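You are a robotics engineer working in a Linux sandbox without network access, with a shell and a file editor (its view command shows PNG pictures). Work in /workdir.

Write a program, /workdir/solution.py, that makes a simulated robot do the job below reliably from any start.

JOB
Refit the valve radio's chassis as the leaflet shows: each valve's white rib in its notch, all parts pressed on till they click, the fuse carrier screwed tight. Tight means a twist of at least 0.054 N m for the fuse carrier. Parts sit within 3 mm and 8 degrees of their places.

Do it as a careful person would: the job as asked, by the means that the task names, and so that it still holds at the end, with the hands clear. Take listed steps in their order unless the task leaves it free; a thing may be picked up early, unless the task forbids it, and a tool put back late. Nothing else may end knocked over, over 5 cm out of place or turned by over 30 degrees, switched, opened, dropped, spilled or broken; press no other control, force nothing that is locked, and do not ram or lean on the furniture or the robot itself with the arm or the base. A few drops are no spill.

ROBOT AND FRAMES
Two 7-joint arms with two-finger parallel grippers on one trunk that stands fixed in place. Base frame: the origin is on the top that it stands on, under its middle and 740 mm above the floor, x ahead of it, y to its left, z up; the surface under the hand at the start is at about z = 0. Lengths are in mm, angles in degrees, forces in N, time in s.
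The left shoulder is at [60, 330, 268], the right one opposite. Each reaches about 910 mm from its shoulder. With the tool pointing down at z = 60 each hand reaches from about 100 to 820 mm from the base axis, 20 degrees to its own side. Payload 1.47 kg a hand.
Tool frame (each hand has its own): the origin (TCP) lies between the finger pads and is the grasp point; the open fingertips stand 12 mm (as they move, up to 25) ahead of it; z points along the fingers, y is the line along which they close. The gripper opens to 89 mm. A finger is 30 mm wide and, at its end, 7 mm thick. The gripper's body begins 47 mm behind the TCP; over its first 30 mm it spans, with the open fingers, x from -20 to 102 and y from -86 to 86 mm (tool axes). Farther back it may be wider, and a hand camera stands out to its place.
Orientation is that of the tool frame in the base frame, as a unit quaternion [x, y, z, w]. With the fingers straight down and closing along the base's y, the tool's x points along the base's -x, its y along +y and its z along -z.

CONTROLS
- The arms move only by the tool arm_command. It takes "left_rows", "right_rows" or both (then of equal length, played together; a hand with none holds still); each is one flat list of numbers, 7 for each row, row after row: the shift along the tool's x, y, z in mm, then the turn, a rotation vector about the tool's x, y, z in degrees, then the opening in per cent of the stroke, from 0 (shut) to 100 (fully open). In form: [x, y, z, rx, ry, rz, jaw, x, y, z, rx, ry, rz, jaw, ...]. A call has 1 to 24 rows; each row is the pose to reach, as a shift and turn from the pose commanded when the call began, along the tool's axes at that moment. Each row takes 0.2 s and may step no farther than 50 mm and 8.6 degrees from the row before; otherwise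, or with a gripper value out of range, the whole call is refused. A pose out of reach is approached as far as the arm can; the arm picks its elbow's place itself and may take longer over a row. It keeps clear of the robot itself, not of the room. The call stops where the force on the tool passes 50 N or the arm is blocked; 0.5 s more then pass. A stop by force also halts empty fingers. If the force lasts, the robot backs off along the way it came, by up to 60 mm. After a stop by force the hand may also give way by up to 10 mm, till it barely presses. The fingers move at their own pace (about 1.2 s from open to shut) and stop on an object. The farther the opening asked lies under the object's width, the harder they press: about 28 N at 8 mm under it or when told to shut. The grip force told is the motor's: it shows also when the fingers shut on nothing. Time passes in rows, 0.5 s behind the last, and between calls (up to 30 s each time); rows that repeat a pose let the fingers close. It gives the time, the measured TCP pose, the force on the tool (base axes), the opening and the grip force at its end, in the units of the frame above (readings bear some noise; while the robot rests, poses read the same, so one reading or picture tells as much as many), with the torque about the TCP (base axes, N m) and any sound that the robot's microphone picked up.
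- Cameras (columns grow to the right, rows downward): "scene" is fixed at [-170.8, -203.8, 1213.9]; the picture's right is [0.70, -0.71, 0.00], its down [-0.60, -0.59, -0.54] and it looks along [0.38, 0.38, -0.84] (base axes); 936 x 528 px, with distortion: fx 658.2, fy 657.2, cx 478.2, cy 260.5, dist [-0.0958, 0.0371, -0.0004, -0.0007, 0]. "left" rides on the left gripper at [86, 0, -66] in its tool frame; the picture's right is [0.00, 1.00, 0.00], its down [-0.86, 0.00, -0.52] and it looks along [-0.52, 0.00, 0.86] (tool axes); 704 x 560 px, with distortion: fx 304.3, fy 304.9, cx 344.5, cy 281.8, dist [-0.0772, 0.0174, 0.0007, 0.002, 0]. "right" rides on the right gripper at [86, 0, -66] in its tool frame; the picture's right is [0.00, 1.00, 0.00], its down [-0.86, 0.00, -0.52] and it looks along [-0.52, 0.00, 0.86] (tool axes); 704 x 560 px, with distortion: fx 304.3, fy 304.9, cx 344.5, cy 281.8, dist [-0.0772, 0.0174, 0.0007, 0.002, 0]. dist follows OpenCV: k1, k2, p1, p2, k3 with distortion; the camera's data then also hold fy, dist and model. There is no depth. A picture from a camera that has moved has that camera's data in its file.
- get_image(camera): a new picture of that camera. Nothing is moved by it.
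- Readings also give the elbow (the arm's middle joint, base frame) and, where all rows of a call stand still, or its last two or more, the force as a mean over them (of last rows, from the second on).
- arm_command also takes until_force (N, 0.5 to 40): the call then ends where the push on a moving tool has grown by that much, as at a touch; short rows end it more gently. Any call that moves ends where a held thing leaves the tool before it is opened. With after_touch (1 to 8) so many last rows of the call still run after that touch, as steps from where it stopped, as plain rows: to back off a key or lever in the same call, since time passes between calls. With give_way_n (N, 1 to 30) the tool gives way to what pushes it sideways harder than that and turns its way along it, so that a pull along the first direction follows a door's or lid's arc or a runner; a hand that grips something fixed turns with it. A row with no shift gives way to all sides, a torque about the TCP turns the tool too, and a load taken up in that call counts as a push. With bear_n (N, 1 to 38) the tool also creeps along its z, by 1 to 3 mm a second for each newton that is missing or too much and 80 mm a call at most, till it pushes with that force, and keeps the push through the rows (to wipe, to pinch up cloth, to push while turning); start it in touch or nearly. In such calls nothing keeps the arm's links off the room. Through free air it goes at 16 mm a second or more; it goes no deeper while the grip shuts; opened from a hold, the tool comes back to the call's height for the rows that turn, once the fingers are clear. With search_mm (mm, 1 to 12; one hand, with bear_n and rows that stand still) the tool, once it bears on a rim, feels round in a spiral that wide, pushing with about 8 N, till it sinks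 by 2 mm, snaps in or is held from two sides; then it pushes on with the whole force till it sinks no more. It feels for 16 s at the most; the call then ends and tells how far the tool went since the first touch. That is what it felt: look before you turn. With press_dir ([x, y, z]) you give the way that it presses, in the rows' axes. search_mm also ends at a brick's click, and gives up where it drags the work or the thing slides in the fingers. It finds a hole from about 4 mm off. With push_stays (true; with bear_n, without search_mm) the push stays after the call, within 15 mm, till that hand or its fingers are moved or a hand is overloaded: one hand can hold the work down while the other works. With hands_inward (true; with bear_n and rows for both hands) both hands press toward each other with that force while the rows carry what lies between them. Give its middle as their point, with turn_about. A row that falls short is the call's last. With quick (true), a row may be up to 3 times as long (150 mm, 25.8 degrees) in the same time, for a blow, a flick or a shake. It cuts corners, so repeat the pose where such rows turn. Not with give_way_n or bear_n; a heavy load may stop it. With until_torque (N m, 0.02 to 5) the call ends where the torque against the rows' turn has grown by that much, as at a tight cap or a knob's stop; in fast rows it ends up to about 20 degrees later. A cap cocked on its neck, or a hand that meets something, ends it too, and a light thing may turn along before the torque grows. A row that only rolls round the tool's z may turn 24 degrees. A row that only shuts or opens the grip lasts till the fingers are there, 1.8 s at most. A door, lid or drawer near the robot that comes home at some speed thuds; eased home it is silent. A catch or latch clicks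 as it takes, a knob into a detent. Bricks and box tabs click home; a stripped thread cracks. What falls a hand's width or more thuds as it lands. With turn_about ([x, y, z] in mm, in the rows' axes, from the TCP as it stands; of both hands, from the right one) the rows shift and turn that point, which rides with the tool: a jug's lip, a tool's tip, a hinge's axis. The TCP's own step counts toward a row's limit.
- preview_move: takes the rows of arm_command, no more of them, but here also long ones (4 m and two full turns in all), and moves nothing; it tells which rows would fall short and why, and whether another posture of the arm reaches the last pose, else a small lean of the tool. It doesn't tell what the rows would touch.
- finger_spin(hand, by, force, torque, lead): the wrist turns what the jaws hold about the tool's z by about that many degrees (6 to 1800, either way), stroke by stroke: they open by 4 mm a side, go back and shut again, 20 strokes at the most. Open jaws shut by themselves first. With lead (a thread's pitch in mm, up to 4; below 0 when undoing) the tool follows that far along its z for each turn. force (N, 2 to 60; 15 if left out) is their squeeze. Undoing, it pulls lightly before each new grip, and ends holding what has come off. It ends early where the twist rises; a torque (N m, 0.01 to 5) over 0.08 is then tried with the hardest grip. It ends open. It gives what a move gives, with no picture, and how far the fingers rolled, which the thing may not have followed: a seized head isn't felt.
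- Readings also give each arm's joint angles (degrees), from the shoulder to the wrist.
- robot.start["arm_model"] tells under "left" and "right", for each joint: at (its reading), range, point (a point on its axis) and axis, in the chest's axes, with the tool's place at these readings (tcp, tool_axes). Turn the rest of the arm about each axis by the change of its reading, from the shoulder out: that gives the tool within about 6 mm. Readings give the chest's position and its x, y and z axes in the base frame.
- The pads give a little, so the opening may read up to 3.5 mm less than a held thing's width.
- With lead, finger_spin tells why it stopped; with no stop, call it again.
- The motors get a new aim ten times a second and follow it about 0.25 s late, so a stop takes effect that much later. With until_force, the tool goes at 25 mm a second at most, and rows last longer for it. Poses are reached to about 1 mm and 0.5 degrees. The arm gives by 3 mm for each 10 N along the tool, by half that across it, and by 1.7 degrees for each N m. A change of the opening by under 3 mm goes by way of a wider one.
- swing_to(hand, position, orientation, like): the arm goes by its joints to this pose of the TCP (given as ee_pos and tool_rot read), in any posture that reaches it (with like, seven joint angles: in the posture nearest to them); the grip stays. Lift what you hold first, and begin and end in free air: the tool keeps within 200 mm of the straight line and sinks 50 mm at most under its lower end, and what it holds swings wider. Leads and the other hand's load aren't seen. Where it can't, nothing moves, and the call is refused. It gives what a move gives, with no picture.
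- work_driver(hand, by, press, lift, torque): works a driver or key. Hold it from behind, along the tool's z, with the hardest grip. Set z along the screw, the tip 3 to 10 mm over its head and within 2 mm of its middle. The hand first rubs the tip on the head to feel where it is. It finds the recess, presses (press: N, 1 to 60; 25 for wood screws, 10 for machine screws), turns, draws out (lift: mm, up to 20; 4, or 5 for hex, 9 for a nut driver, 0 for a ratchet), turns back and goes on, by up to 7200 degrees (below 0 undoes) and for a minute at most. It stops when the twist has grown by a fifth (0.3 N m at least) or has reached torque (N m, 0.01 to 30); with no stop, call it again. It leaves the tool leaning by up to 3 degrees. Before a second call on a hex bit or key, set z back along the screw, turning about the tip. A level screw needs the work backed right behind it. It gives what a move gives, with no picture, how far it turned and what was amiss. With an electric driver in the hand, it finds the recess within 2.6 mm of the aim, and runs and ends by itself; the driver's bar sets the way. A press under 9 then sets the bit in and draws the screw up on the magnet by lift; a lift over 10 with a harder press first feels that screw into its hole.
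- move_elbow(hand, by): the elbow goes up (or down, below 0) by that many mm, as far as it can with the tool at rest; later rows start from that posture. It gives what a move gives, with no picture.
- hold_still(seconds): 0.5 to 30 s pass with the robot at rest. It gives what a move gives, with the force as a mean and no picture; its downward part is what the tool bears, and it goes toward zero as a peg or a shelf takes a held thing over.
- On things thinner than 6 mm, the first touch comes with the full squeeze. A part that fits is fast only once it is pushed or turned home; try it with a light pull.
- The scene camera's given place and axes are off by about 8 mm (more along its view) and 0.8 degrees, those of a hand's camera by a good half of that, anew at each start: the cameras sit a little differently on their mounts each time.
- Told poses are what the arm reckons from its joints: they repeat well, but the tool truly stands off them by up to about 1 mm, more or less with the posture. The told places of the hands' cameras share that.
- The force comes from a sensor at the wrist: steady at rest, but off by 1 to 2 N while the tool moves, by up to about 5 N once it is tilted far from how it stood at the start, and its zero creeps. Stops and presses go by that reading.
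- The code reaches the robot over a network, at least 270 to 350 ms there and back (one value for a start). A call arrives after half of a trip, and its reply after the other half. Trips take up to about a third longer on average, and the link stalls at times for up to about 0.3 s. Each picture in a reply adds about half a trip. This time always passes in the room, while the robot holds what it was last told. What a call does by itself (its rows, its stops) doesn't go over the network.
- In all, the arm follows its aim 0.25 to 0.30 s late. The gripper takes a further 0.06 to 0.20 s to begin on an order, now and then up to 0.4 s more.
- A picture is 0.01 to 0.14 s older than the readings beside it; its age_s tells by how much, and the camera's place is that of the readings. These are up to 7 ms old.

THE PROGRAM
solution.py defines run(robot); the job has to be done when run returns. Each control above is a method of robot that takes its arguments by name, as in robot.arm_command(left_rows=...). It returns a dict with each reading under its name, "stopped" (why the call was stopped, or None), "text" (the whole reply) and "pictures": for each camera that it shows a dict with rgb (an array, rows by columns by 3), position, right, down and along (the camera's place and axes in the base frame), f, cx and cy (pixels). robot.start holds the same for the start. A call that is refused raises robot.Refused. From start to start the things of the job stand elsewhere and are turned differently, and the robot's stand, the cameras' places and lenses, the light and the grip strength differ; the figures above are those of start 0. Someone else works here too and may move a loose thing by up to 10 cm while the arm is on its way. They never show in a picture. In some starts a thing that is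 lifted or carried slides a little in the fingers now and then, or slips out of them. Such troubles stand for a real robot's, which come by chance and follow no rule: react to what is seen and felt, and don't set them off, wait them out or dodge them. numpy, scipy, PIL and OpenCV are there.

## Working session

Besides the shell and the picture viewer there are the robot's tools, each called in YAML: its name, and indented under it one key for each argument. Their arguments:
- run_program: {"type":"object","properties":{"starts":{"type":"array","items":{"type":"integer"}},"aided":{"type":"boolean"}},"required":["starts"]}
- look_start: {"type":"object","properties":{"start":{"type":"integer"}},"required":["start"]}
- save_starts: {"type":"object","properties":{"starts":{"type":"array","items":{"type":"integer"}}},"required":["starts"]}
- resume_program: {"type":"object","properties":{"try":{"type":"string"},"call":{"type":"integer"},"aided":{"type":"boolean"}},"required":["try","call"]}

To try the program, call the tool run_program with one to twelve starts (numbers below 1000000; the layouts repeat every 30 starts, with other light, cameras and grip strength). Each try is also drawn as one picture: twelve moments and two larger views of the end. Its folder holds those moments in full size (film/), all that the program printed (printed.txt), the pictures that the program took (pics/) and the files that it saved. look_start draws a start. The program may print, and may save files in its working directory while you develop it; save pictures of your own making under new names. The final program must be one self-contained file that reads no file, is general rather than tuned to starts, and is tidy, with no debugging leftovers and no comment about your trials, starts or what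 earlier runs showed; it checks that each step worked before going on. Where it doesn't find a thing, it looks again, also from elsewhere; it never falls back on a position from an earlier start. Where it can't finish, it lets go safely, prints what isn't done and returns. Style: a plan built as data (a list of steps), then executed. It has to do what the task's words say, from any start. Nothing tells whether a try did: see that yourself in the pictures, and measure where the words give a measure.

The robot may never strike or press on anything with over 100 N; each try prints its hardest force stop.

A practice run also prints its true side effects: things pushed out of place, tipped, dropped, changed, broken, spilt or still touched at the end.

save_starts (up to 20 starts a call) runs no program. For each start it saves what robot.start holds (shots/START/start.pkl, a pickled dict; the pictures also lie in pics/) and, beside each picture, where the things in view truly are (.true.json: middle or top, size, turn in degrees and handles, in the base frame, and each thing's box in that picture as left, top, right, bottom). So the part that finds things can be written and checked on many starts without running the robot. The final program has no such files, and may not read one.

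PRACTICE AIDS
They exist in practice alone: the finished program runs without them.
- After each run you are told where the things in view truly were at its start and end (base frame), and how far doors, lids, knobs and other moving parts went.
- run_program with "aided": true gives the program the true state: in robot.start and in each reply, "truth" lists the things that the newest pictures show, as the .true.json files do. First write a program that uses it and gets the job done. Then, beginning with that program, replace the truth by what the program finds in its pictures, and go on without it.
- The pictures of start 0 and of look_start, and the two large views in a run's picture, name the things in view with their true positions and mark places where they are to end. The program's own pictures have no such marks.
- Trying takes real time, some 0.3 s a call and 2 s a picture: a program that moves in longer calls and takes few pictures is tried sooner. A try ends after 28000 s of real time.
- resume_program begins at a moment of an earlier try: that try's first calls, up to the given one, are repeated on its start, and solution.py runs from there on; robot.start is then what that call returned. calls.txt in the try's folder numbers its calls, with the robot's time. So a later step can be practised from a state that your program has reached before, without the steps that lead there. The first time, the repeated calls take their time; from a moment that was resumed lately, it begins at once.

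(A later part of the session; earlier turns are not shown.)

```bash
cd /workdir; cat src/a_head.py src/b_arm.py src/c_move.py
```

```text
"""Refit the valve radio's chassis as the leaflet shows.

The job is the list PLAN. The hand cameras find the chassis and the loose parts; each part is then
picked up, brought over its place, pressed home and checked. Lengths are mm, angles degrees.
"""
import base64
import heapq
import itertools
import math
import re
import zlib
from collections import namedtuple
from dataclasses import dataclass, field

import cv2
import numpy as np
from scipy.optimize import least_squares
from scipy.spatial.transform import Rotation

# ---------------------------------------------------------------- geometry

UP = np.array([0.0, 0.0, 1.0])


def turn(axis, degrees):
    """Rotation matrices about a coordinate axis (0, 1 or 2)."""
    angle = np.radians(np.asarray(degrees, float))
    i, j = (axis + 1) % 3, (axis + 2) % 3
    matrix = np.zeros(angle.shape + (3, 3))
    matrix[..., axis, axis] = 1
    matrix[..., i, i] = matrix[..., j, j] = np.cos(angle)
    matrix[..., j, i] = np.sin(angle)
    matrix[..., i, j] = -np.sin(angle)
    return matrix


def spin(vector):
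    """The rotation matrix of a rotation vector in degrees."""
    return cv2.Rodrigues(np.radians(np.asarray(vector, float)))[0]


def spin_of(matrix):
    return Rotation.from_matrix(matrix).as_rotvec(degrees=True)


def length(vector):
    return np.linalg.norm(vector, axis=-1)


def unit(vector):
    return vector / np.maximum(length(vector), 1e-9)[..., None]


def wrap(degrees, period=360):
    return (degrees + period / 2) % period - period / 2


def bearing(vector):
    return np.degrees(np.arctan2(vector[..., 1], vector[..., 0]))


def tool_axes(yaw, pitch):
    """The tool pointing down, its camera toward yaw + 180, leaning about the closing axis."""
    return turn(2, yaw) @ turn(1, pitch + 180)


# ---------------------------------------------------------------- the arms' shape

HANDS = ("left", "right")
OTHER = {"left": "right", "right": "left"}
SHOULDER = {"left": np.array([60.0, 330, 268]), "right": np.array([60.0, -330, 268])}
JOINT_SIGN = {"left": np.array([-1.0, 1, -1, -1, -1, 1, -1]), "right": np.array([1.0, 1, 1, -1, 1, 1, 1])}
JOINT_ZERO = np.array([0, 0, 0, 180.0, 0, 0, 0])
JOINT_LOW = np.array([-175.0, -116, -175, -3, -175, -95, -175])
JOINT_HIGH = np.array([175.0, 118, 175, 181, 175, 178, 175])
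LINKS = (((0, 0, 0), 0), ((0, 0, 0), -90), ((0, -293, 0), 90), ((52.5, 0, 0), 90),
         ((77.5, -342.5, 0), 90), ((0, 0, 0), 90), ((76, 97, 0), -90))
FLANGE = 150.0
FULL_OPENING = 88.8

# Balls that cover the right arm: link, x, y, z in the link's frame, radius.
ARM_BALLS = np.array([
    (0, 0, 0, -240, 52), (0, 0, 0, -195, 48), (0, 0, 0, -150, 48), (0, 0, 0, -105, 48),
    (0, 0, 0, -55, 48), (0, 0, 0, 0, 52), (0, 0, 45, 0, 52), (0, 0, 88, 0, 50),
    (1, 0, -55, 88, 48), (1, 0, -115, 80, 48), (1, 0, -130, 10, 50), (1, 0, -175, 0, 48),
    (2, 0, 0, -65, 48), (2, 15, 0, -20, 48), (2, 52, 0, 0, 50), (2, 52, -50, 0, 50),
    (3, 0, 0, 80, 48), (3, 40, -50, 78, 42), (3, 75, -90, 60, 46), (3, 77, -88, 0, 46),
    (3, 77, -140, 0, 44), (3, 77, -190, 0, 44),
    (4, 0, 25, -110, 34), (4, 0, 60, -60, 32), (4, 0, 55, 0, 42), (4, 0, 0, 0, 44),
    (5, 35, 0, -10, 44), (5, 76, -25, 0, 44), (5, 76, 20, 0, 44), (5, 76, 60, 0, 42)], float)
ARM_LINK = ARM_BALLS[:, 0].astype(int)
# Balls that cover the gripper's body and its camera: x, y, z in the tool frame, radius.
BODY_BALLS = np.array(
    [(x, y, -65, 18) for x in (-4, 16) for y in (-35, -12, 12, 35)]
    + [(0, y, z, 38) for y in (-14, 14) for z in (-100, -140)]
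    + [(-46, y, z, 17) for y in (-9, 9) for z in (-92, -114)]
    + [(x, y, z, 15) for x, z in ((84, -82), (95, -76), (104, -96)) for y in (-10, 10)]
    + [(60, 0, -110, 14)], float)


def fingertip(opening):
    """How far the fingertips stand ahead of the TCP."""
    return -30.0 + math.sqrt(55.0 ** 2 - (opening / 2 - 9) ** 2)


def hand_balls(opening):
    """Balls that cover the whole gripper at this opening."""
    half, tip = opening / 2, fingertip(opening)
    finger = [(x, half + y, tip - z, 3.5) for x in (-11.5, -4, 4, 11.5)
              for y, z in ((3.5, 3.5), (8.5, 12))]
    finger += [(x, half + 8, tip - z, 4) for x in (-11, 11) for z in (23, 34)]
    finger += [(x, half + 9, tip - 46, 8) for x in (-7, 7)]
    finger += [(0, half + 26, tip - 60, 9), (0, 45 + 0.37 * opening, tip - 70 - 0.1 * opening, 9)]
    finger = np.array(finger)
    return np.r_[BODY_BALLS, finger, finger * (1, -1, 1, 1)]


def link_frames(hand, joints):
    """Origins and axes of the seven links and of the tool, for any array of postures."""
    angles = np.asarray(joints, float) * JOINT_SIGN[hand] + JOINT_ZERO
    origin, axes, origins, frames = SHOULDER[hand], np.eye(3), [], []
    for i, (offset, twist) in enumerate(LINKS):
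        origin = origin + axes @ np.array(offset, float)
        axes = axes @ turn(0, twist) @ turn(2, angles[..., i])
        origins.append(np.broadcast_to(origin, angles.shape[:-1] + (3,)))
        frames.append(axes)
    return np.stack(origins + [origin + FLANGE * axes[..., 2]], -2), np.stack(frames + [axes], -3)


def tool_pose(hand, joints):
    origins, frames = link_frames(hand, joints)
    return origins[..., 7, :], frames[..., 7, :, :]


def carry_balls(balls, position, axes):
    """Balls given in a frame, put into the base frame."""
    centres = position[..., None, :] + balls[:, :3] @ np.swapaxes(axes, -1, -2)
    return np.concatenate([centres, np.broadcast_to(balls[:, 3:], centres.shape[:-1] + (1,))], -1)


def arm_balls(hand, joints):
    origins, frames = link_frames(hand, joints)
    offsets = ARM_BALLS[:, 1:4].copy()
    if hand == "left":
        offsets[np.arange(len(offsets)), 1 + ARM_LINK % 2] *= -1
    centres = origins[..., ARM_LINK, :] + (frames[..., ARM_LINK, :, :] @ offsets[..., None])[..., 0]
    return np.concatenate([centres, np.broadcast_to(ARM_BALLS[:, 4:], centres.shape[:-1] + (1,))], -1)


def ball_gap(some, others):
    """The least distance between two sets of balls."""
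    a, b = some[..., :3], others[..., :3]
    squares = (a * a).sum(-1)[..., None] + (b * b).sum(-1)[..., None, :] - 2 * a @ np.swapaxes(b, -1, -2)
    return (np.sqrt(np.maximum(squares, 0)) - some[..., None, 3] - others[..., None, :, 3]).min((-1, -2))


def own_gap(arm, hand):
    """The least distance between the parts of one arm that can meet."""
    return np.min([ball_gap(hand, arm[..., :23, :]), ball_gap(arm[..., 22:, :], arm[..., :14, :]),
                   ball_gap(arm[..., 19:22, :], arm[..., :10, :])], 0)


def postures(hand, position, axes):
    """All postures that reach the given poses, over a grid of last joint angles (NaN: none)."""
    last = np.arange(-171.0, 172, 3)
    position, axes = position[..., None, :], axes[..., None, :, :]
    wrist_axes = axes @ turn(2, -last) @ turn(0, 90)
    reach = position - FLANGE * axes[..., 2] - wrist_axes @ np.array([76.0, 97, 0]) - SHOULDER[hand]
    upper, fore, found = math.hypot(293, 52.5), math.hypot(342.5, 77.5), []
    with np.errstate(invalid="ignore", divide="ignore"):
        bend = np.arccos((length(reach) ** 2 - upper ** 2 - fore ** 2) / (2 * upper * fore))
        q4 = np.degrees(math.atan2(293, 52.5) + math.atan2(342.5, 77.5) - bend)
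        elbow_axes = turn(0, 90) @ turn(2, q4)
        line3 = unit(np.array([52.5, 0, 293]) + elbow_axes @ np.array([77.5, -342.5, 0]))
        cos5 = -(elbow_axes[..., 1] * line3).sum(-1)
        side3 = -elbow_axes[..., 1] - cos5[..., None] * line3
        line = unit(reach)
        cos6 = (wrist_axes[..., 2] * line).sum(-1)
        side6 = unit(wrist_axes[..., 2] - cos6[..., None] * line)
        swivel = (-cos5 / length(side3) * cos6 / np.sqrt(1 - cos6 ** 2))[..., None]
        frame3 = np.stack([line3, unit(side3), np.cross(line3, unit(side3))], -2)
        for branch in (1, -1):
            side = swivel * side6 + branch * np.sqrt(1 - swivel ** 2) * np.cross(line, side6)
            top = np.stack([line, side, np.cross(line, side)], -1) @ frame3
            rest = np.swapaxes(top @ elbow_axes @ turn(0, 90), -1, -2) @ wrist_axes
            q5, q6 = np.arctan2(rest[..., 0, 2], -rest[..., 1, 2]), np.arctan2(rest[..., 2, 0], rest[..., 2, 1])
            for flip in (1, -1):
                angles = (np.arctan2(flip * top[..., 1, 2], flip * top[..., 0, 2]),
                          flip * np.arccos(top[..., 2, 2].clip(-1, 1)),
                          np.arctan2(flip * top[..., 2, 1], -flip * top[..., 2, 0]),
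                          np.radians(q4), q5, q6, np.radians(last) + 0 * q5)
                found.append((np.degrees(np.stack(angles, -1)) - JOINT_ZERO) * JOINT_SIGN[hand])
        found = np.concatenate(found, -2)
        found[~((found > JOINT_LOW + 3) & (found < JOINT_HIGH - 3)).all(-1)] = np.nan
    return found


def glide(hand, joints, shift, steps=4):
    """The postures along a straight move of the tool, by least joint motion (NaN: out of reach)."""
    joints = np.array(joints, float)
    start, axes = tool_pose(hand, joints)
    way = []
    for k in range(1, steps + 1):
        for _ in range(3):
            origins, frames = link_frames(hand, joints)
            hinges = frames[..., :7, :, 2] * JOINT_SIGN[hand][:, None]
            rates = np.concatenate([np.cross(hinges, origins[..., 7:, :] - origins[..., :7, :]), 200 * hinges], -1)
            error = np.concatenate([start + shift * k / steps - origins[..., 7, :],
                                    100 * np.cross(frames[..., 7, :, :], axes, axis=-2).sum(-1)], -1)
            effort = np.linalg.solve(np.swapaxes(rates, -1, -2) @ rates + 20 * np.eye(6), error[..., None])
            joints = joints + np.degrees(rates @ effort)[..., 0].clip(-20, 20)
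        good = (length(error) < 2) & ((joints > JOINT_LOW + 2) & (joints < JOINT_HIGH - 2)).all(-1)
        way.append(np.where(good[..., None], joints, np.nan))
    return np.stack(way, -2)


# ---------------------------------------------------------------- moving clear of the room

class Trouble(Exception):
    """A step did not go as planned."""


def prism(centre, half, yaw, top, rounding=0.0):
    """An upright obstacle whose footprint is a rectangle widened by a radius."""
    return (centre[0], centre[1], half[0], half[1], yaw, rounding, top)


def prism_gaps(balls, prisms):
    """The distance of each ball from the nearest of the prisms."""
    x, y, half_x, half_y, yaw, rounding, top = np.asarray(prisms, np.float32).T
    balls = balls.astype(np.float32)
    cos, sin = np.cos(np.radians(yaw)), np.sin(np.radians(yaw))
    dx, dy = balls[..., 0:1] - x, balls[..., 1:2] - y
    a, b = abs(dx * cos + dy * sin) - half_x, abs(dy * cos - dx * sin) - half_y
    side = np.hypot(np.maximum(a, 0), np.maximum(b, 0)) + np.minimum(np.maximum(a, b), 0) - rounding
    above = balls[..., 2:3] - top
    gaps = np.hypot(np.maximum(side, 0), np.maximum(above, 0)) + np.minimum(np.maximum(side, above), 0)
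    return gaps.min(-1) - balls[..., 3]


def posture_cost(joints):
    """How awkward a posture is: twisted, folded over at the wrist or near a joint's end."""
    room = np.minimum(joints - JOINT_LOW, JOINT_HIGH - joints)
    return (0.25 * abs(joints[..., 2]) + 0.25 * abs(joints[..., 4]) + 0.5 * np.maximum(10 - joints[..., 5], 0)
            + np.maximum(15 - room, 0).sum(-1))


def swing_time(start, goal):
    return 1.5 + abs(goal - start).max(-1) / 55


class Arms:
    """Both arms: their last readings, straight moves, and swings that keep clear of the room."""

    def __init__(self, robot):
        self.robot = robot
        self.reply = robot.start
        self.aim = {hand: self.pose(hand) for hand in HANDS}
        self.jaw = {hand: FULL_OPENING for hand in HANDS}
        self.load = {hand: np.zeros((0, 4)) for hand in HANDS}
        self.sounds = []

    def pose(self, hand):
        return (np.array(self.reply[hand + "_ee_pos"], float),
                Rotation.from_quat(self.reply[hand + "_tool_rot"]).as_matrix())

    def joints(self, hand):
        return np.array(self.reply[hand + "_joint angles"], float)

    def opening(self, hand):
        return self.reply[hand + "_opening"]

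    def force(self, hand):
        return np.array(self.reply[hand + "_wrist_force"], float)

    def balls(self, hand, joints=None):
        """Balls that cover an arm with its gripper and load, as it stands or in another posture."""
        joints = self.joints(hand) if joints is None else joints
        gripper = np.r_[hand_balls(self.opening(hand)), self.load[hand]]
        return np.concatenate([arm_balls(hand, joints), carry_balls(gripper, *tool_pose(hand, joints))], -2)

    def note(self, reply):
        self.reply = reply
        for line in re.findall(r"heard: (.*)", reply["text"]):
            self.sounds += re.findall(r"\w+", line)
        return reply["stopped"]

    def move(self, hand, position=None, axes=None, jaw=None, step=45.0, dwell=0, **options):
        """Go straight to a pose; returns why the move was stopped, or None."""
        self.jaw[hand] = self.jaw[hand] if jaw is None else min(max(jaw, 0.0), FULL_OPENING)
        position = self.aim[hand][0] if position is None else np.asarray(position, float)
        axes = self.aim[hand][1] if axes is None else axes
        while True:
            origin, frame = self.aim[hand]
            change = np.r_[(position - origin) @ frame, spin_of(frame.T @ axes)]
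            count = max(1, math.ceil(max(length(change[:3]) / step, length(change[3:]) / 8) - 1e-6))
            done = min(count, 24 - dwell)
            rows = [float(value) for k in [*range(1, done + 1)] + [done] * dwell
                    for value in (*(change * k / count), 100 * (self.jaw[hand] / FULL_OPENING))]
            stopped = self.note(self.robot.arm_command(**{hand + "_rows": rows}, **options))
            change *= done / count
            self.aim[hand] = (origin + frame @ change[:3], frame @ spin(change[3:]))
            astray = length(self.pose(hand)[0] - self.aim[hand][0]) > 8
            if stopped or astray or "bear_n" in options:
                self.aim[hand] = self.pose(hand)
                return stopped or ("fell short" if astray and "bear_n" not in options else None)
            if done == count:
                return None

    def gaps(self, hand, joints, obstacles, gripper, others):
        """Room to spare in these postures: to the obstacles, within the arm, to the other arm."""
        arm, tool = arm_balls(hand, joints), carry_balls(gripper, *tool_pose(hand, joints))
        moving = np.concatenate([arm[..., 6:, :], tool], -2)
        outer = prism_gaps(moving, obstacles)
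        outer[..., :len(ARM_BALLS) - 6] -= 5
        return np.stack([np.minimum(outer.min(-1), (moving[..., 2] - moving[..., 3]).min(-1) + 20),
                         own_gap(arm, tool[..., :len(gripper) - len(self.load[hand]), :]),
                         ball_gap(moving, others)], -1)

    def route(self, hand, goal, obstacles, barred=()):
        """Postures to swing through to the goal, or None where there is no clear way."""
        start, others = self.joints(hand), self.balls(OTHER[hand])
        gripper = np.r_[hand_balls(self.opening(hand)), self.load[hand]]
        ends = np.array([start, goal])
        nodes = [ends, glide(hand, ends, 90 * UP, 2)[:, -1], glide(hand, ends, 200 * UP)[:, -1]]
        for share, (q2, q4) in itertools.product((0, 0.25, 0.5, 0.75, 1), ((-10, 115), (-25, 125), (5, 100))):
            q1, q7 = ((1 - share) * start + share * goal)[[0, 6]]
            nodes.append([(q1, q2, 0, q4, 0, 180 - q4 - q2, q7)])
        raised = np.concatenate(nodes[1:3])
        for blend in (0.35, 0.65):
            nodes.append([(1 - blend) * raised[2] + blend * raised[3]])
        for node, q7 in itertools.product(raised[2:], ends[:, 6]):
            nodes.append([(*node[:6], q7)])
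        nodes = np.concatenate(nodes)
        nodes = np.r_[ends, nodes[2:][~np.isnan(nodes[2:]).any(-1)]]
        wanted = np.array([22.0, 30, 45])
        spare = self.gaps(hand, nodes, obstacles, gripper, others)
        usable = [i for i in range(len(nodes)) if i < 2 or (spare[i] >= wanted).all()]

        def clear(i, j):
            if any(abs(nodes[i] - a).max() < 8 and abs(nodes[j] - b).max() < 8 for a, b in barred):
                return False
            share = np.linspace(0, 1, 4 + int(abs(nodes[j] - nodes[i]).max() / 4))[:, None]
            way = (1 - share) * nodes[i] + share * nodes[j]
            track = tool_pose(hand, way)[0]
            line = unit(track[-1] - track[0])
            along = ((track - track[0]) @ line).clip(0, length(track[-1] - track[0]))
            if (length(track - track[0] - along[:, None] * line).max() > 175
                    or track[:, 2].min() < min(track[0, 2], track[-1, 2]) - 38):
                return False
            need = np.minimum(wanted, np.minimum(spare[i] - 3 + 60 * share, spare[j] - 3 + 60 * (1 - share)))
            return (self.gaps(hand, way, obstacles, gripper, others) >= need).all()

        queue, reached = [(0.0, 0.0, (0,))], set()
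        while queue:
            _, cost, path = heapq.heappop(queue)
            last = path[-1]
            if last in reached or (len(path) > 1 and not clear(path[-2], last)):
                continue
            if last == 1:
                return nodes[list(path[1:])]
            reached.add(last)
            for node in usable:
                if node not in reached:
                    total = cost + swing_time(nodes[last], nodes[node])
                    rest = 0 if node == 1 else swing_time(nodes[node], goal)
                    heapq.heappush(queue, (total + rest, total, path + (node,)))
        return None

    def swing(self, hand, goal, obstacles):
        """Bring an arm into a posture by way of free air."""
        barred = []
        for _ in range(6):
            if abs(self.joints(hand) - goal).max() < 0.3:
                return
            way = self.route(hand, goal, obstacles, barred)
            if way is None:
                break
            for joints in way:
                position, axes = tool_pose(hand, joints)
                try:
                    stopped = self.note(self.robot.swing_to(
                        hand=hand, position=position.tolist(), like=joints.tolist(),
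                        orientation=Rotation.from_matrix(axes).as_quat().tolist()))
                except self.robot.Refused:
                    barred.append((self.joints(hand), joints))
                    break
                self.aim[hand] = self.pose(hand) if stopped else (position, axes)
                if stopped:
                    raise Trouble(f"the {hand} arm's swing was stopped: {stopped}")
            else:
                return
        raise Trouble(f"the {hand} arm finds no clear way")

    def settle(self, hand, positions, axes, obstacles, gripper, others, keep=5):
        """For each pose the handiest clear posture and its cost (infinite: there is none)."""
        found = postures(hand, positions, axes)
        costs = np.nan_to_num(posture_cost(found), nan=np.inf)
        order = np.argsort(costs, -1)[:, :3 * keep:3]
        found, costs = np.take_along_axis(found, order[..., None], 1), np.take_along_axis(costs, order, 1)
        real = np.isfinite(costs)
        if real.any():
            spare = self.gaps(hand, found[real], obstacles, gripper, others)
            costs[real] += np.where((spare >= (25, 30, 45)).all(-1), np.maximum(60 - spare, 0).sum(-1) / 4, np.inf)
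        best = costs.argmin(-1)
        return found[np.arange(len(best)), best], costs.min(-1)
```

```bash
cd /workdir; cat src/d_view.py src/e_room.py src/f_kinds.py
```

```text
# ---------------------------------------------------------------- pictures

class View:
    """One picture with its camera, and the balls that may stand in front of things."""

    def __init__(self, camera, picture, screens):
        self.camera, self.rgb = camera, picture["rgb"]
        self.size = np.array(self.rgb.shape[1::-1])
        self.focal, self.centre = np.array([picture["f"], picture["fy"]]), np.array([picture["cx"], picture["cy"]])
        self.lens = np.array(picture["dist"], float)
        axes = np.array([picture["right"], picture["down"], picture["along"]], float).T
        self.told = (np.array(picture["position"], float), Rotation.from_matrix(axes).as_matrix())
        self.position, self.axes = self.told
        self.smooth = cv2.GaussianBlur(self.rgb.astype(np.float32), (0, 0), 0.6)
        self.robot_depth = self.cover(screens)

    def correct(self, offset):
        """Shift and turn the camera from its told place, in its own axes."""
        self.position, self.axes = self.told[0] + self.told[1] @ offset[:3], self.told[1] @ spin(offset[3:])

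    def project(self, points):
        """Pixels of points; what lies behind or far beside the camera lands outside the picture."""
        local = (points - self.position) @ self.axes
        depth = np.maximum(local[..., 2], np.hypot(local[..., 0], local[..., 1]) / 2.2 + 1e-3)
        x, y = local[..., 0] / depth, local[..., 1] / depth
        k1, k2, p1, p2 = self.lens[:4]
        r2 = x * x + y * y
        radial = 1 + r2 * (k1 + k2 * r2)
        return self.centre + self.focal * np.stack([x * radial + 2 * p1 * x * y + p2 * (r2 + 2 * x * x),
                                                    y * radial + 2 * p2 * x * y + p1 * (r2 + 2 * y * y)], -1)

    def rays(self, pixels):
        flat = ((np.asarray(pixels, float) - self.centre) / self.focal).reshape(-1, 1, 2)
        flat = cv2.undistortPointsIter(flat, np.eye(3), self.lens, None, None, (cv2.TERM_CRITERIA_COUNT, 20, 0))
        return unit(np.c_[flat[:, 0], np.ones(len(flat))] @ self.axes.T).reshape(np.shape(pixels)[:-1] + (3,))

    def on_level(self, pixels, height):
        """Where the pixels' rays meet a level plane."""
        rays = self.rays(pixels)
        return self.position + rays * ((height - self.position[2]) / np.minimum(rays[..., 2], -0.05))[..., None]

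    def outline(self, points):
        return cv2.convexHull(self.project(points).astype(np.float32))[:, 0]

    def cover(self, balls):
        """For each pixel, the distance of the nearest ball that covers it."""
        depth = np.full(self.rgb.shape[:2], np.inf, np.float32)
        offsets = balls[:, :3] - self.position
        ahead = offsets @ self.axes[:, 2] > np.maximum(0.3 * length(offsets), 0.7 * balls[:, 3])
        for i in sorted(np.flatnonzero(ahead), key=lambda i: -length(offsets[i])):
            sight = unit(offsets[i])
            side = unit(np.cross(sight, self.axes[:, 0] + 0.01))
            rim = balls[i, :3] + circle(1.05 * balls[i, 3] + 3, 0, 12) @ np.array([side, np.cross(sight, side), sight])
            cv2.fillConvexPoly(depth, self.outline(rim).round().astype(np.int32), float(length(offsets[i])))
        return depth

    def sees(self, points, margin=3):
        """Which points lie in the picture with none of the robot before them, and their pixels."""
        pixels = self.project(points)
        inside = ((pixels > margin) & (pixels < self.size - 1 - margin)).all(-1)
        column, row = np.moveaxis(pixels.round().clip(0, self.size - 1).astype(int), -1, 0)
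        return inside & (self.robot_depth[row, column] > length(points - self.position)), pixels


def circle(radius, height, count):
    angle = np.linspace(0, 2 * np.pi, count, endpoint=False)
    return np.stack([radius * np.cos(angle), radius * np.sin(angle), np.full(count, float(height))], -1)


def sample(image, pixels):
    """The image's values at any array of pixels."""
    grid = pixels.astype(np.float32).reshape(-1, pixels.shape[-2] if pixels.ndim > 1 else 1, 2)
    values = cv2.remap(image, grid, None, cv2.INTER_LINEAR, borderMode=cv2.BORDER_REPLICATE)
    return values.reshape(pixels.shape[:-1] + image.shape[2:])


def hidden(eye, points, prisms):
    """Which points some of the prisms hide from an eye."""
    offsets = eye - points
    steps = np.minimum(np.arange(6, 160, 11.0), length(offsets)[..., None] - 1)[..., None]
    way = points[..., None, :] + steps * unit(offsets)[..., None, :]
    return (prism_gaps(np.concatenate([way, 0 * steps], -1), prisms) < -0.5).any(-1)


def level_grid(low, high, step, height):
    """Points of a level plane; rows run along y and columns along x."""
    x, y = np.meshgrid(np.arange(low[0], high[0], step), np.arange(low[1], high[1], step))
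    return np.stack([x, y, np.full(x.shape, float(height))], -1)


def tone(rgb):
    return np.log(np.asarray(rgb, np.float32) + 12)


def slopes(function, values):
    """A function's value and its derivatives by each of its arguments."""
    middle = function(values)
    return middle, np.stack([(function(values + 0.01 * step) - middle) / 0.01 for step in np.eye(len(values))], -1)


# ---------------------------------------------------------------- the chassis

PLATE_HALF, PLATE_TOP, PLATE_GREY, WOOD = (175.0, 107.5), 45.0, (102, 100, 91), (115, 85, 50)
Patch = namedtuple("Patch", "centre half height colour around")
# The painted patches of the chassis: rectangles have two half sizes, discs a radius.
PATCHES = [Patch((0, 0), (174.0, 106.6), 43.4, PLATE_GREY, (78, 62, 44)),
           Patch((69.6, -40), (92.7, 15.2), 48, (170, 150, 100), (50, 40, 30)),
           *(Patch(centre, radius, PLATE_TOP, colour, PLATE_GREY) for centre, radius, colour in (
               ((-135, 75), 22.5, (36, 32, 28)), ((-72, 75), 22.5, (150, 143, 135)),
               ((-135, 12), 23.5, (105, 38, 31)), ((-15, 12), 23.5, (138, 100, 38)), ((105, 12), 23.5, (57, 70, 94)),
               ((-148, -62), 15, (47, 86, 51)), ((-103, -62), 15, (161, 132, 35)), ((-58, -62), 15, (84, 52, 93))))]
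TRANSFORMER = ((128, 76), (39, 25))


def patch_edge(patch):
    """Points along a patch's edge, with the outward direction at each."""
    if np.isscalar(patch.half):
        outward = circle(1, 0, int(1.2 * patch.half))
        return (*patch.centre, patch.height) + patch.half * outward, outward
    points, outward = [], []
    for axis, sign in itertools.product((0, 1), (1, -1)):
        for along in np.linspace(6 - patch.half[1 - axis], patch.half[1 - axis] - 6, int(patch.half[1 - axis] / 5)):
            points.append(np.eye(3)[axis] * sign * patch.half[axis] + np.eye(3)[1 - axis] * along)
            outward.append(np.eye(3)[axis] * sign)
    return (*patch.centre, patch.height) + np.array(points), np.array(outward)


def chassis_picture(yaw, step, reach):
    """The empty chassis on the table as seen from above, and the pixels that count."""
    spots = level_grid((-reach, -reach), (reach + 1, reach + 1), step, 0) @ turn(2, yaw)
    picture = np.tile(tone(WOOD), spots.shape[:2] + (1,))
    for patch in PATCHES + [Patch(*TRANSFORMER, 0, (50, 36, 30), None)]:
        offsets = spots[..., :2] - patch.centre
        picture[length(offsets) < patch.half if np.isscalar(patch.half)
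                else (abs(offsets) < patch.half).all(-1)] = tone(patch.colour)
    return picture, (abs(spots[..., :2]) < np.add(PLATE_HALF, 12)).all(-1)


def hues(tones):
    """Colour apart from brightness, and a little of the brightness."""
    return tones @ np.array([[0.7, 0.4, 0.2], [0, -0.8, 0.2], [-0.7, 0.4, 0.2]], np.float32)


def mosaic(views, grid):
    """The tones of a level grid of points, averaged over the pictures, and where they were seen."""
    total, weights = np.zeros(grid.shape, np.float32), np.zeros(grid.shape[:2], np.float32)
    for view in views:
        (seen, pixels), offsets = view.sees(grid), grid - view.position
        weight = seen * (view.focal[0] * offsets[..., 2] / length(offsets) ** 2) ** 4
        total += weight[..., None] * tone(sample(cv2.GaussianBlur(view.smooth, (0, 0), 1), pixels))
        weights += weight
    return total / np.maximum(weights, 1e-9)[..., None], weights > 0.004


def match_chassis(views):
    """The best match of the chassis in some pictures: score, x, y, yaw."""
    step, reach, best = 6.0, 216, (0.0, 0, 0, 0)
    grid = level_grid((-100, -550), (730, 950), step, PLATE_TOP)
    picture, seen = mosaic(views, grid)
    if seen.sum() < 2000:
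        return best
    picture = hues(picture)
    weight = seen.astype(np.float32)
    picture = (picture - picture[seen].mean(0)) * weight[..., None]
    energy = (picture ** 2).sum(-1)

    def correlate(image, kernel):
        return cv2.matchTemplate(image, kernel, cv2.TM_CCORR)

    for yaw in range(0, 360, 5):
        model, counts = chassis_picture(yaw, step, reach)
        model, counts = hues(model), counts.astype(np.float32)
        model = (model - model[counts > 0].mean(0)) * counts[..., None]
        area = np.maximum(correlate(weight, counts), 1)
        sums = [(correlate(picture[..., c], counts), correlate(weight, model[..., c])) for c in range(3)]
        joint = correlate(picture, model) - sum(a * b for a, b in sums) / area
        spread = correlate(energy, counts) - sum(a * a for a, _ in sums) / area
        score = joint / np.sqrt(np.maximum(spread, 5) * (model ** 2).sum())
        row, column = np.unravel_index(score.argmax(), score.shape)
        best = max(best, (score[row, column], *(grid[row, column, :2] + reach), yaw))
    return best


class Chassis:
    """The chassis' place and the hand cameras' seats on their mounts, refined by every picture of it."""

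    MOUNT = np.array([3.3, 3.3, 6.5, 0.35, 0.35, 0.35])
    ARM_ERROR = np.array([0.5, 0.5, 0.4, 0.1, 0.1, 0.1])
    SLOTS = {"left": slice(0, 6), "right": slice(6, 12)}

    def __init__(self):
        self.state = np.zeros(16)
        self.spread = np.diag(np.r_[self.MOUNT, self.MOUNT, np.ones(4)] ** 2)
        edges = [patch_edge(patch) for patch in PATCHES]
        self.points, self.outward = (np.concatenate(each) for each in zip(*edges))
        self.contrast = np.concatenate([np.tile(np.subtract(patch.around, patch.colour), (len(points), 1))
                                        for patch, (points, _) in zip(PATCHES, edges)])

    def guess(self, x, y, yaw):
        self.state[12:] = x, y, 0, yaw
        self.spread[12:], self.spread[:, 12:] = 0, 0
        self.spread[12:, 12:] = np.diag(np.array([6, 6, 0.3, 2]) ** 2)

    @property
    def yaw(self):
        return self.state[15]

    def place(self, points):
        """Points given in the chassis' frame, in the base frame."""
        return self.state[12:15] + np.asarray(points, float) @ turn(2, self.yaw).T

    def mount(self, camera):
        return self.state[self.SLOTS[camera]] if camera in HANDS else np.zeros(6)

    def fit(self, view, mounted):
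        """Refine by the edges in a hand's picture; returns how many edge points were due and how many fit."""
        links = np.zeros((10, 22))
        links[:6, self.SLOTS[view.camera]] = links[:6, 16:] = np.eye(6)
        links[6:, 12:16] = np.eye(4)
        prior = np.r_[self.state, np.zeros(6)]
        spread = np.zeros((22, 22))
        spread[:16, :16], spread[16:, 16:] = self.spread, np.diag(self.ARM_ERROR ** 2)

        def placed(values, points=self.points):
            view.correct(values[:6])
            return values[6:9] + points @ turn(2, values[9]).T

        state = prior
        doubt = np.sqrt(np.diag(links @ spread @ links.T))
        for window in (12, 9, 6, 4, 3, 2, 2)[0 if doubt.max() > 2.5 else 2:]:
            pixels, rates = slopes(lambda values: view.project(placed(values)), links @ state)
            along, across = (view.project(placed(links @ state, self.points + step)) - pixels
                             for step in (np.cross(UP, self.outward), self.outward))
            normals = unit(along[:, ::-1] * (1, -1))
            normals *= np.sign((normals * across).sum(-1))[:, None]
            points = placed(links @ state)
            due = (view.sees(points, window + 2)[0] & ((normals * across).sum(-1) > 0.3)
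                   & ~hidden(view.position, points, mounted))
            if due.sum() < 40:
                view.correct(self.mount(view.camera))
                return int(due.sum()), 0
            shifts, found = edge_shifts(view.smooth, pixels, normals, self.contrast, window)
            found &= due
            rates, start = np.einsum("ni,nij->nj", normals, rates)[found] @ links, state
            for _ in range(4):
                misses = shifts[found] - rates @ (state - start)
                weights = 1 / (0.4 + window / 10) ** 2 / (1 + (misses / (0.2 * window + 0.1)) ** 2)
                information = np.linalg.inv(spread) + rates.T @ (weights[:, None] * rates)
                state = prior + np.linalg.solve(information, rates.T @ (weights * (shifts[found] + rates @ (start - prior))))
        good = int((abs(misses) < 0.8).sum())
        if good < max(40, 0.45 * due.sum()):
            view.correct(self.mount(view.camera))
            return int(due.sum()), 0
        self.state, self.spread = state[:16], np.linalg.inv(information)[:16, :16]
        view.correct((links @ state)[:6])
        return int(due.sum()), good


def edge_shifts(image, pixels, normals, contrast, window):
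    """How far along each normal an edge of the expected colour contrast lies, and whether there is one."""
    steps = np.arange(-window - 0.75, window + 0.8, 0.25)
    profile = sample(image, pixels[:, None] + normals[:, None] * steps[:, None])
    change = profile[:, 6:] - profile[:, :-6]
    wanted = (change * unit(contrast)[:, None]).sum(-1)
    strength = wanted - 0.7 * np.sqrt(np.maximum((change ** 2).sum(-1) - wanted ** 2, 0))
    peak = strength.argmax(1)
    inner = peak.clip(1, strength.shape[1] - 2)
    before, at, after = (wanted[np.arange(len(peak)), inner + k] for k in (-1, 0, 1))
    fine = (0.5 * (before - after) / np.minimum(before - 2 * at + after, -1e-4)).clip(-2, 2)
    return steps[3:-3][inner] + 0.25 * fine, (peak == inner) & (strength.max(1) > 0.05 * length(contrast))

# ---------------------------------------------------------------- the room

MAST = [prism((0, 0), (0, 0), 0, 62, 50), prism((-19, 0), (91, 30), 0, 106),
        prism((-25, 0), (20, 0), 0, 300, 18), prism((-90, 0), (50, 0), 0, 1000, 20)]
LEAFLET_HALF, LEAFLET_RISE = 210.0, np.array([152.0, 0, 267])


def find_leaflet(views, near):
    """Score, middle of the foot and yaw of the leaning leaflet, by its white margin."""
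    rise, reach = unit(LEAFLET_RISE), length(LEAFLET_RISE)
    border = [(across, up, 0, sign) for across in np.linspace(-195, 195, 14) for up, sign in ((0, -1), (reach, 1))]
    border += [(sign * LEAFLET_HALF, up, sign, 0) for up in np.linspace(15, reach - 15, 10) for sign in (-1, 1)]
    border, frame = np.array(border), np.array([(0, 1, 0), rise])
    best = np.array([500.0, near, 0])
    for spans, step, band in (((130, 220, 12), (10, 10, 3), 9), ((12, 12, 3), (3, 3, 1), 4), ((3, 3, 1), (1, 1, 0.5), 3)):
        tries = best + np.array(list(itertools.product(*(np.arange(-a, a + 0.1, b) for a, b in zip(spans, step)))))
        total, count = np.zeros((2, len(tries), len(border)), np.float32)
        for view in views:
            white = cv2.GaussianBlur(tone(view.smooth.min(-1)), (0, 0), band / 5)
            (seen, inner), (also, outer) = (
                view.sees((border[:, :2] + side * border[:, 2:]) @ frame @ turn(2, -tries[:, 2])
                          + (tries * (1, 1, 0))[:, None]) for side in (-band, band))
            seen &= also
            total += seen * (sample(white, inner) - sample(white, outer)).clip(-0.3, 0.5)
            count += seen
        scores = (total / (count + 0.3)).mean(-1)
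        best = tries[scores.argmax()]
    return (scores.max(), *best)


def table_edge(views, axis, span, start):
    """How far the wood is seen to reach along x or y from a start, and whether it ends there."""
    low, high = np.zeros(2), np.zeros(2)
    low[axis], high[axis], (low[1 - axis], high[1 - axis]) = start, start + 700, span
    tones, seen = mosaic(views, level_grid(low, high, 4, 0))
    warmth = np.moveaxis(np.where(seen, tones[..., 0] - tones[..., 2], np.nan), 1 - axis, 0)
    known = np.cumprod(np.isfinite(warmth).sum(1) >= 10).sum()
    if known < 12:
        return start, False
    warmth = np.nanpercentile(warmth[:known], 60, axis=1)
    bare = np.convolve(warmth < np.median(warmth[:10]) - 0.2, np.ones(3), "valid") == 3
    return start + 4.0 * (bare.argmax() if bare.any() else known), bool(bare.any())

# ---------------------------------------------------------------- the parts

@dataclass(frozen=True)
class Kind:
    """A kind of part in its own frame: z up from its foot, x toward its rib or across a flat side."""
    name: str
    profile: tuple          # pairs of height and radius; for a box, of height and half size along x
    floor: float = 0.0      # the fingertips stay above this height
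    entry: float = 0.0      # how far above its seat it may first touch
    breadth: float = 0.0    # a box's half size along y
    symmetry: int = 0       # how many turns about z look alike; 0 for a round part

    @property
    def height(self):
        return self.profile[-1][0]

    @property
    def radius(self):
        return max(radius for _, radius in self.profile)

    def rings(self, count=24):
        """Its surface as level rings of points."""
        if not self.breadth:
            return np.array([circle(radius, height, count) for height, radius in self.profile])
        square = circle(1, 0, count)
        square /= abs(square).max(-1, keepdims=True)
        return np.array([square * (radius, self.breadth, 0) + height * UP for height, radius in self.profile])

    def balls(self):
        radius = math.hypot(self.radius, self.breadth)
        count = math.ceil(self.height / radius)
        return np.array([(0, 0, z, 1.1 * radius) for z in (np.arange(count) + 0.5) * self.height / count])


VALVE_BASE = ((0, 12.3), (19.9, 12.3))
SMALL_VALVE = VALVE_BASE + ((20, 13), (26, 14.3), (54, 14.3), (65, 8.5), (68, 3.6), (76, 3.4))
KNOB = Kind("brown knob", ((0, 14), (17.5, 14), (20, 11.5)), 5, 13)
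COILS = [Kind(colour + " coil", ((0, 10.5), (36, 10.5)), 14, 19) for colour in ("purple", "yellow", "green")]
LINK = Kind("white voltage link", ((0, 7), (24, 7)), 11, 9, 12, 2)
FUSE = Kind("fuse carrier", ((0, 4.5), (11.9, 4.5), (12, 9.5), (26.5, 9.5), (28, 8)), 14, 10)
CAPACITOR = Kind("orange capacitor", ((0, 12.3), (56.5, 12.3), (58, 11)), 24, 13)
FILTER = Kind("square filter can", ((0, 15.5), (52, 15.5)), 18, 41, 15.5, 4)
BLUE, GOLD, RED = (Kind(colour + " valve", SMALL_VALVE, 28, 11, 0, 1) for colour in ("blue", "gold", "red"))
SILVER = Kind("silver valve", VALVE_BASE + ((20, 14), (26, 16.5), (74, 16.5), (85, 11), (92, 2)), 36, 11, 0, 1)
BLACK = Kind("black valve", VALVE_BASE + ((20, 13), (57, 20.5), (61, 20.5), (74, 13.6), (86, 13), (93, 8.5), (96, 1)), 46, 11, 0, 1)
CAN = Kind("screening can", ((0, 19.5), (64, 19.5)), 36, 77)
BLOCK = Kind("wooden block", ((0, 22), (12, 22)), breadth=22, symmetry=4)
KINDS = [KNOB, *COILS, LINK, FUSE, CAPACITOR, FILTER, BLUE, GOLD, RED, SILVER, BLACK, CAN, BLOCK]
```

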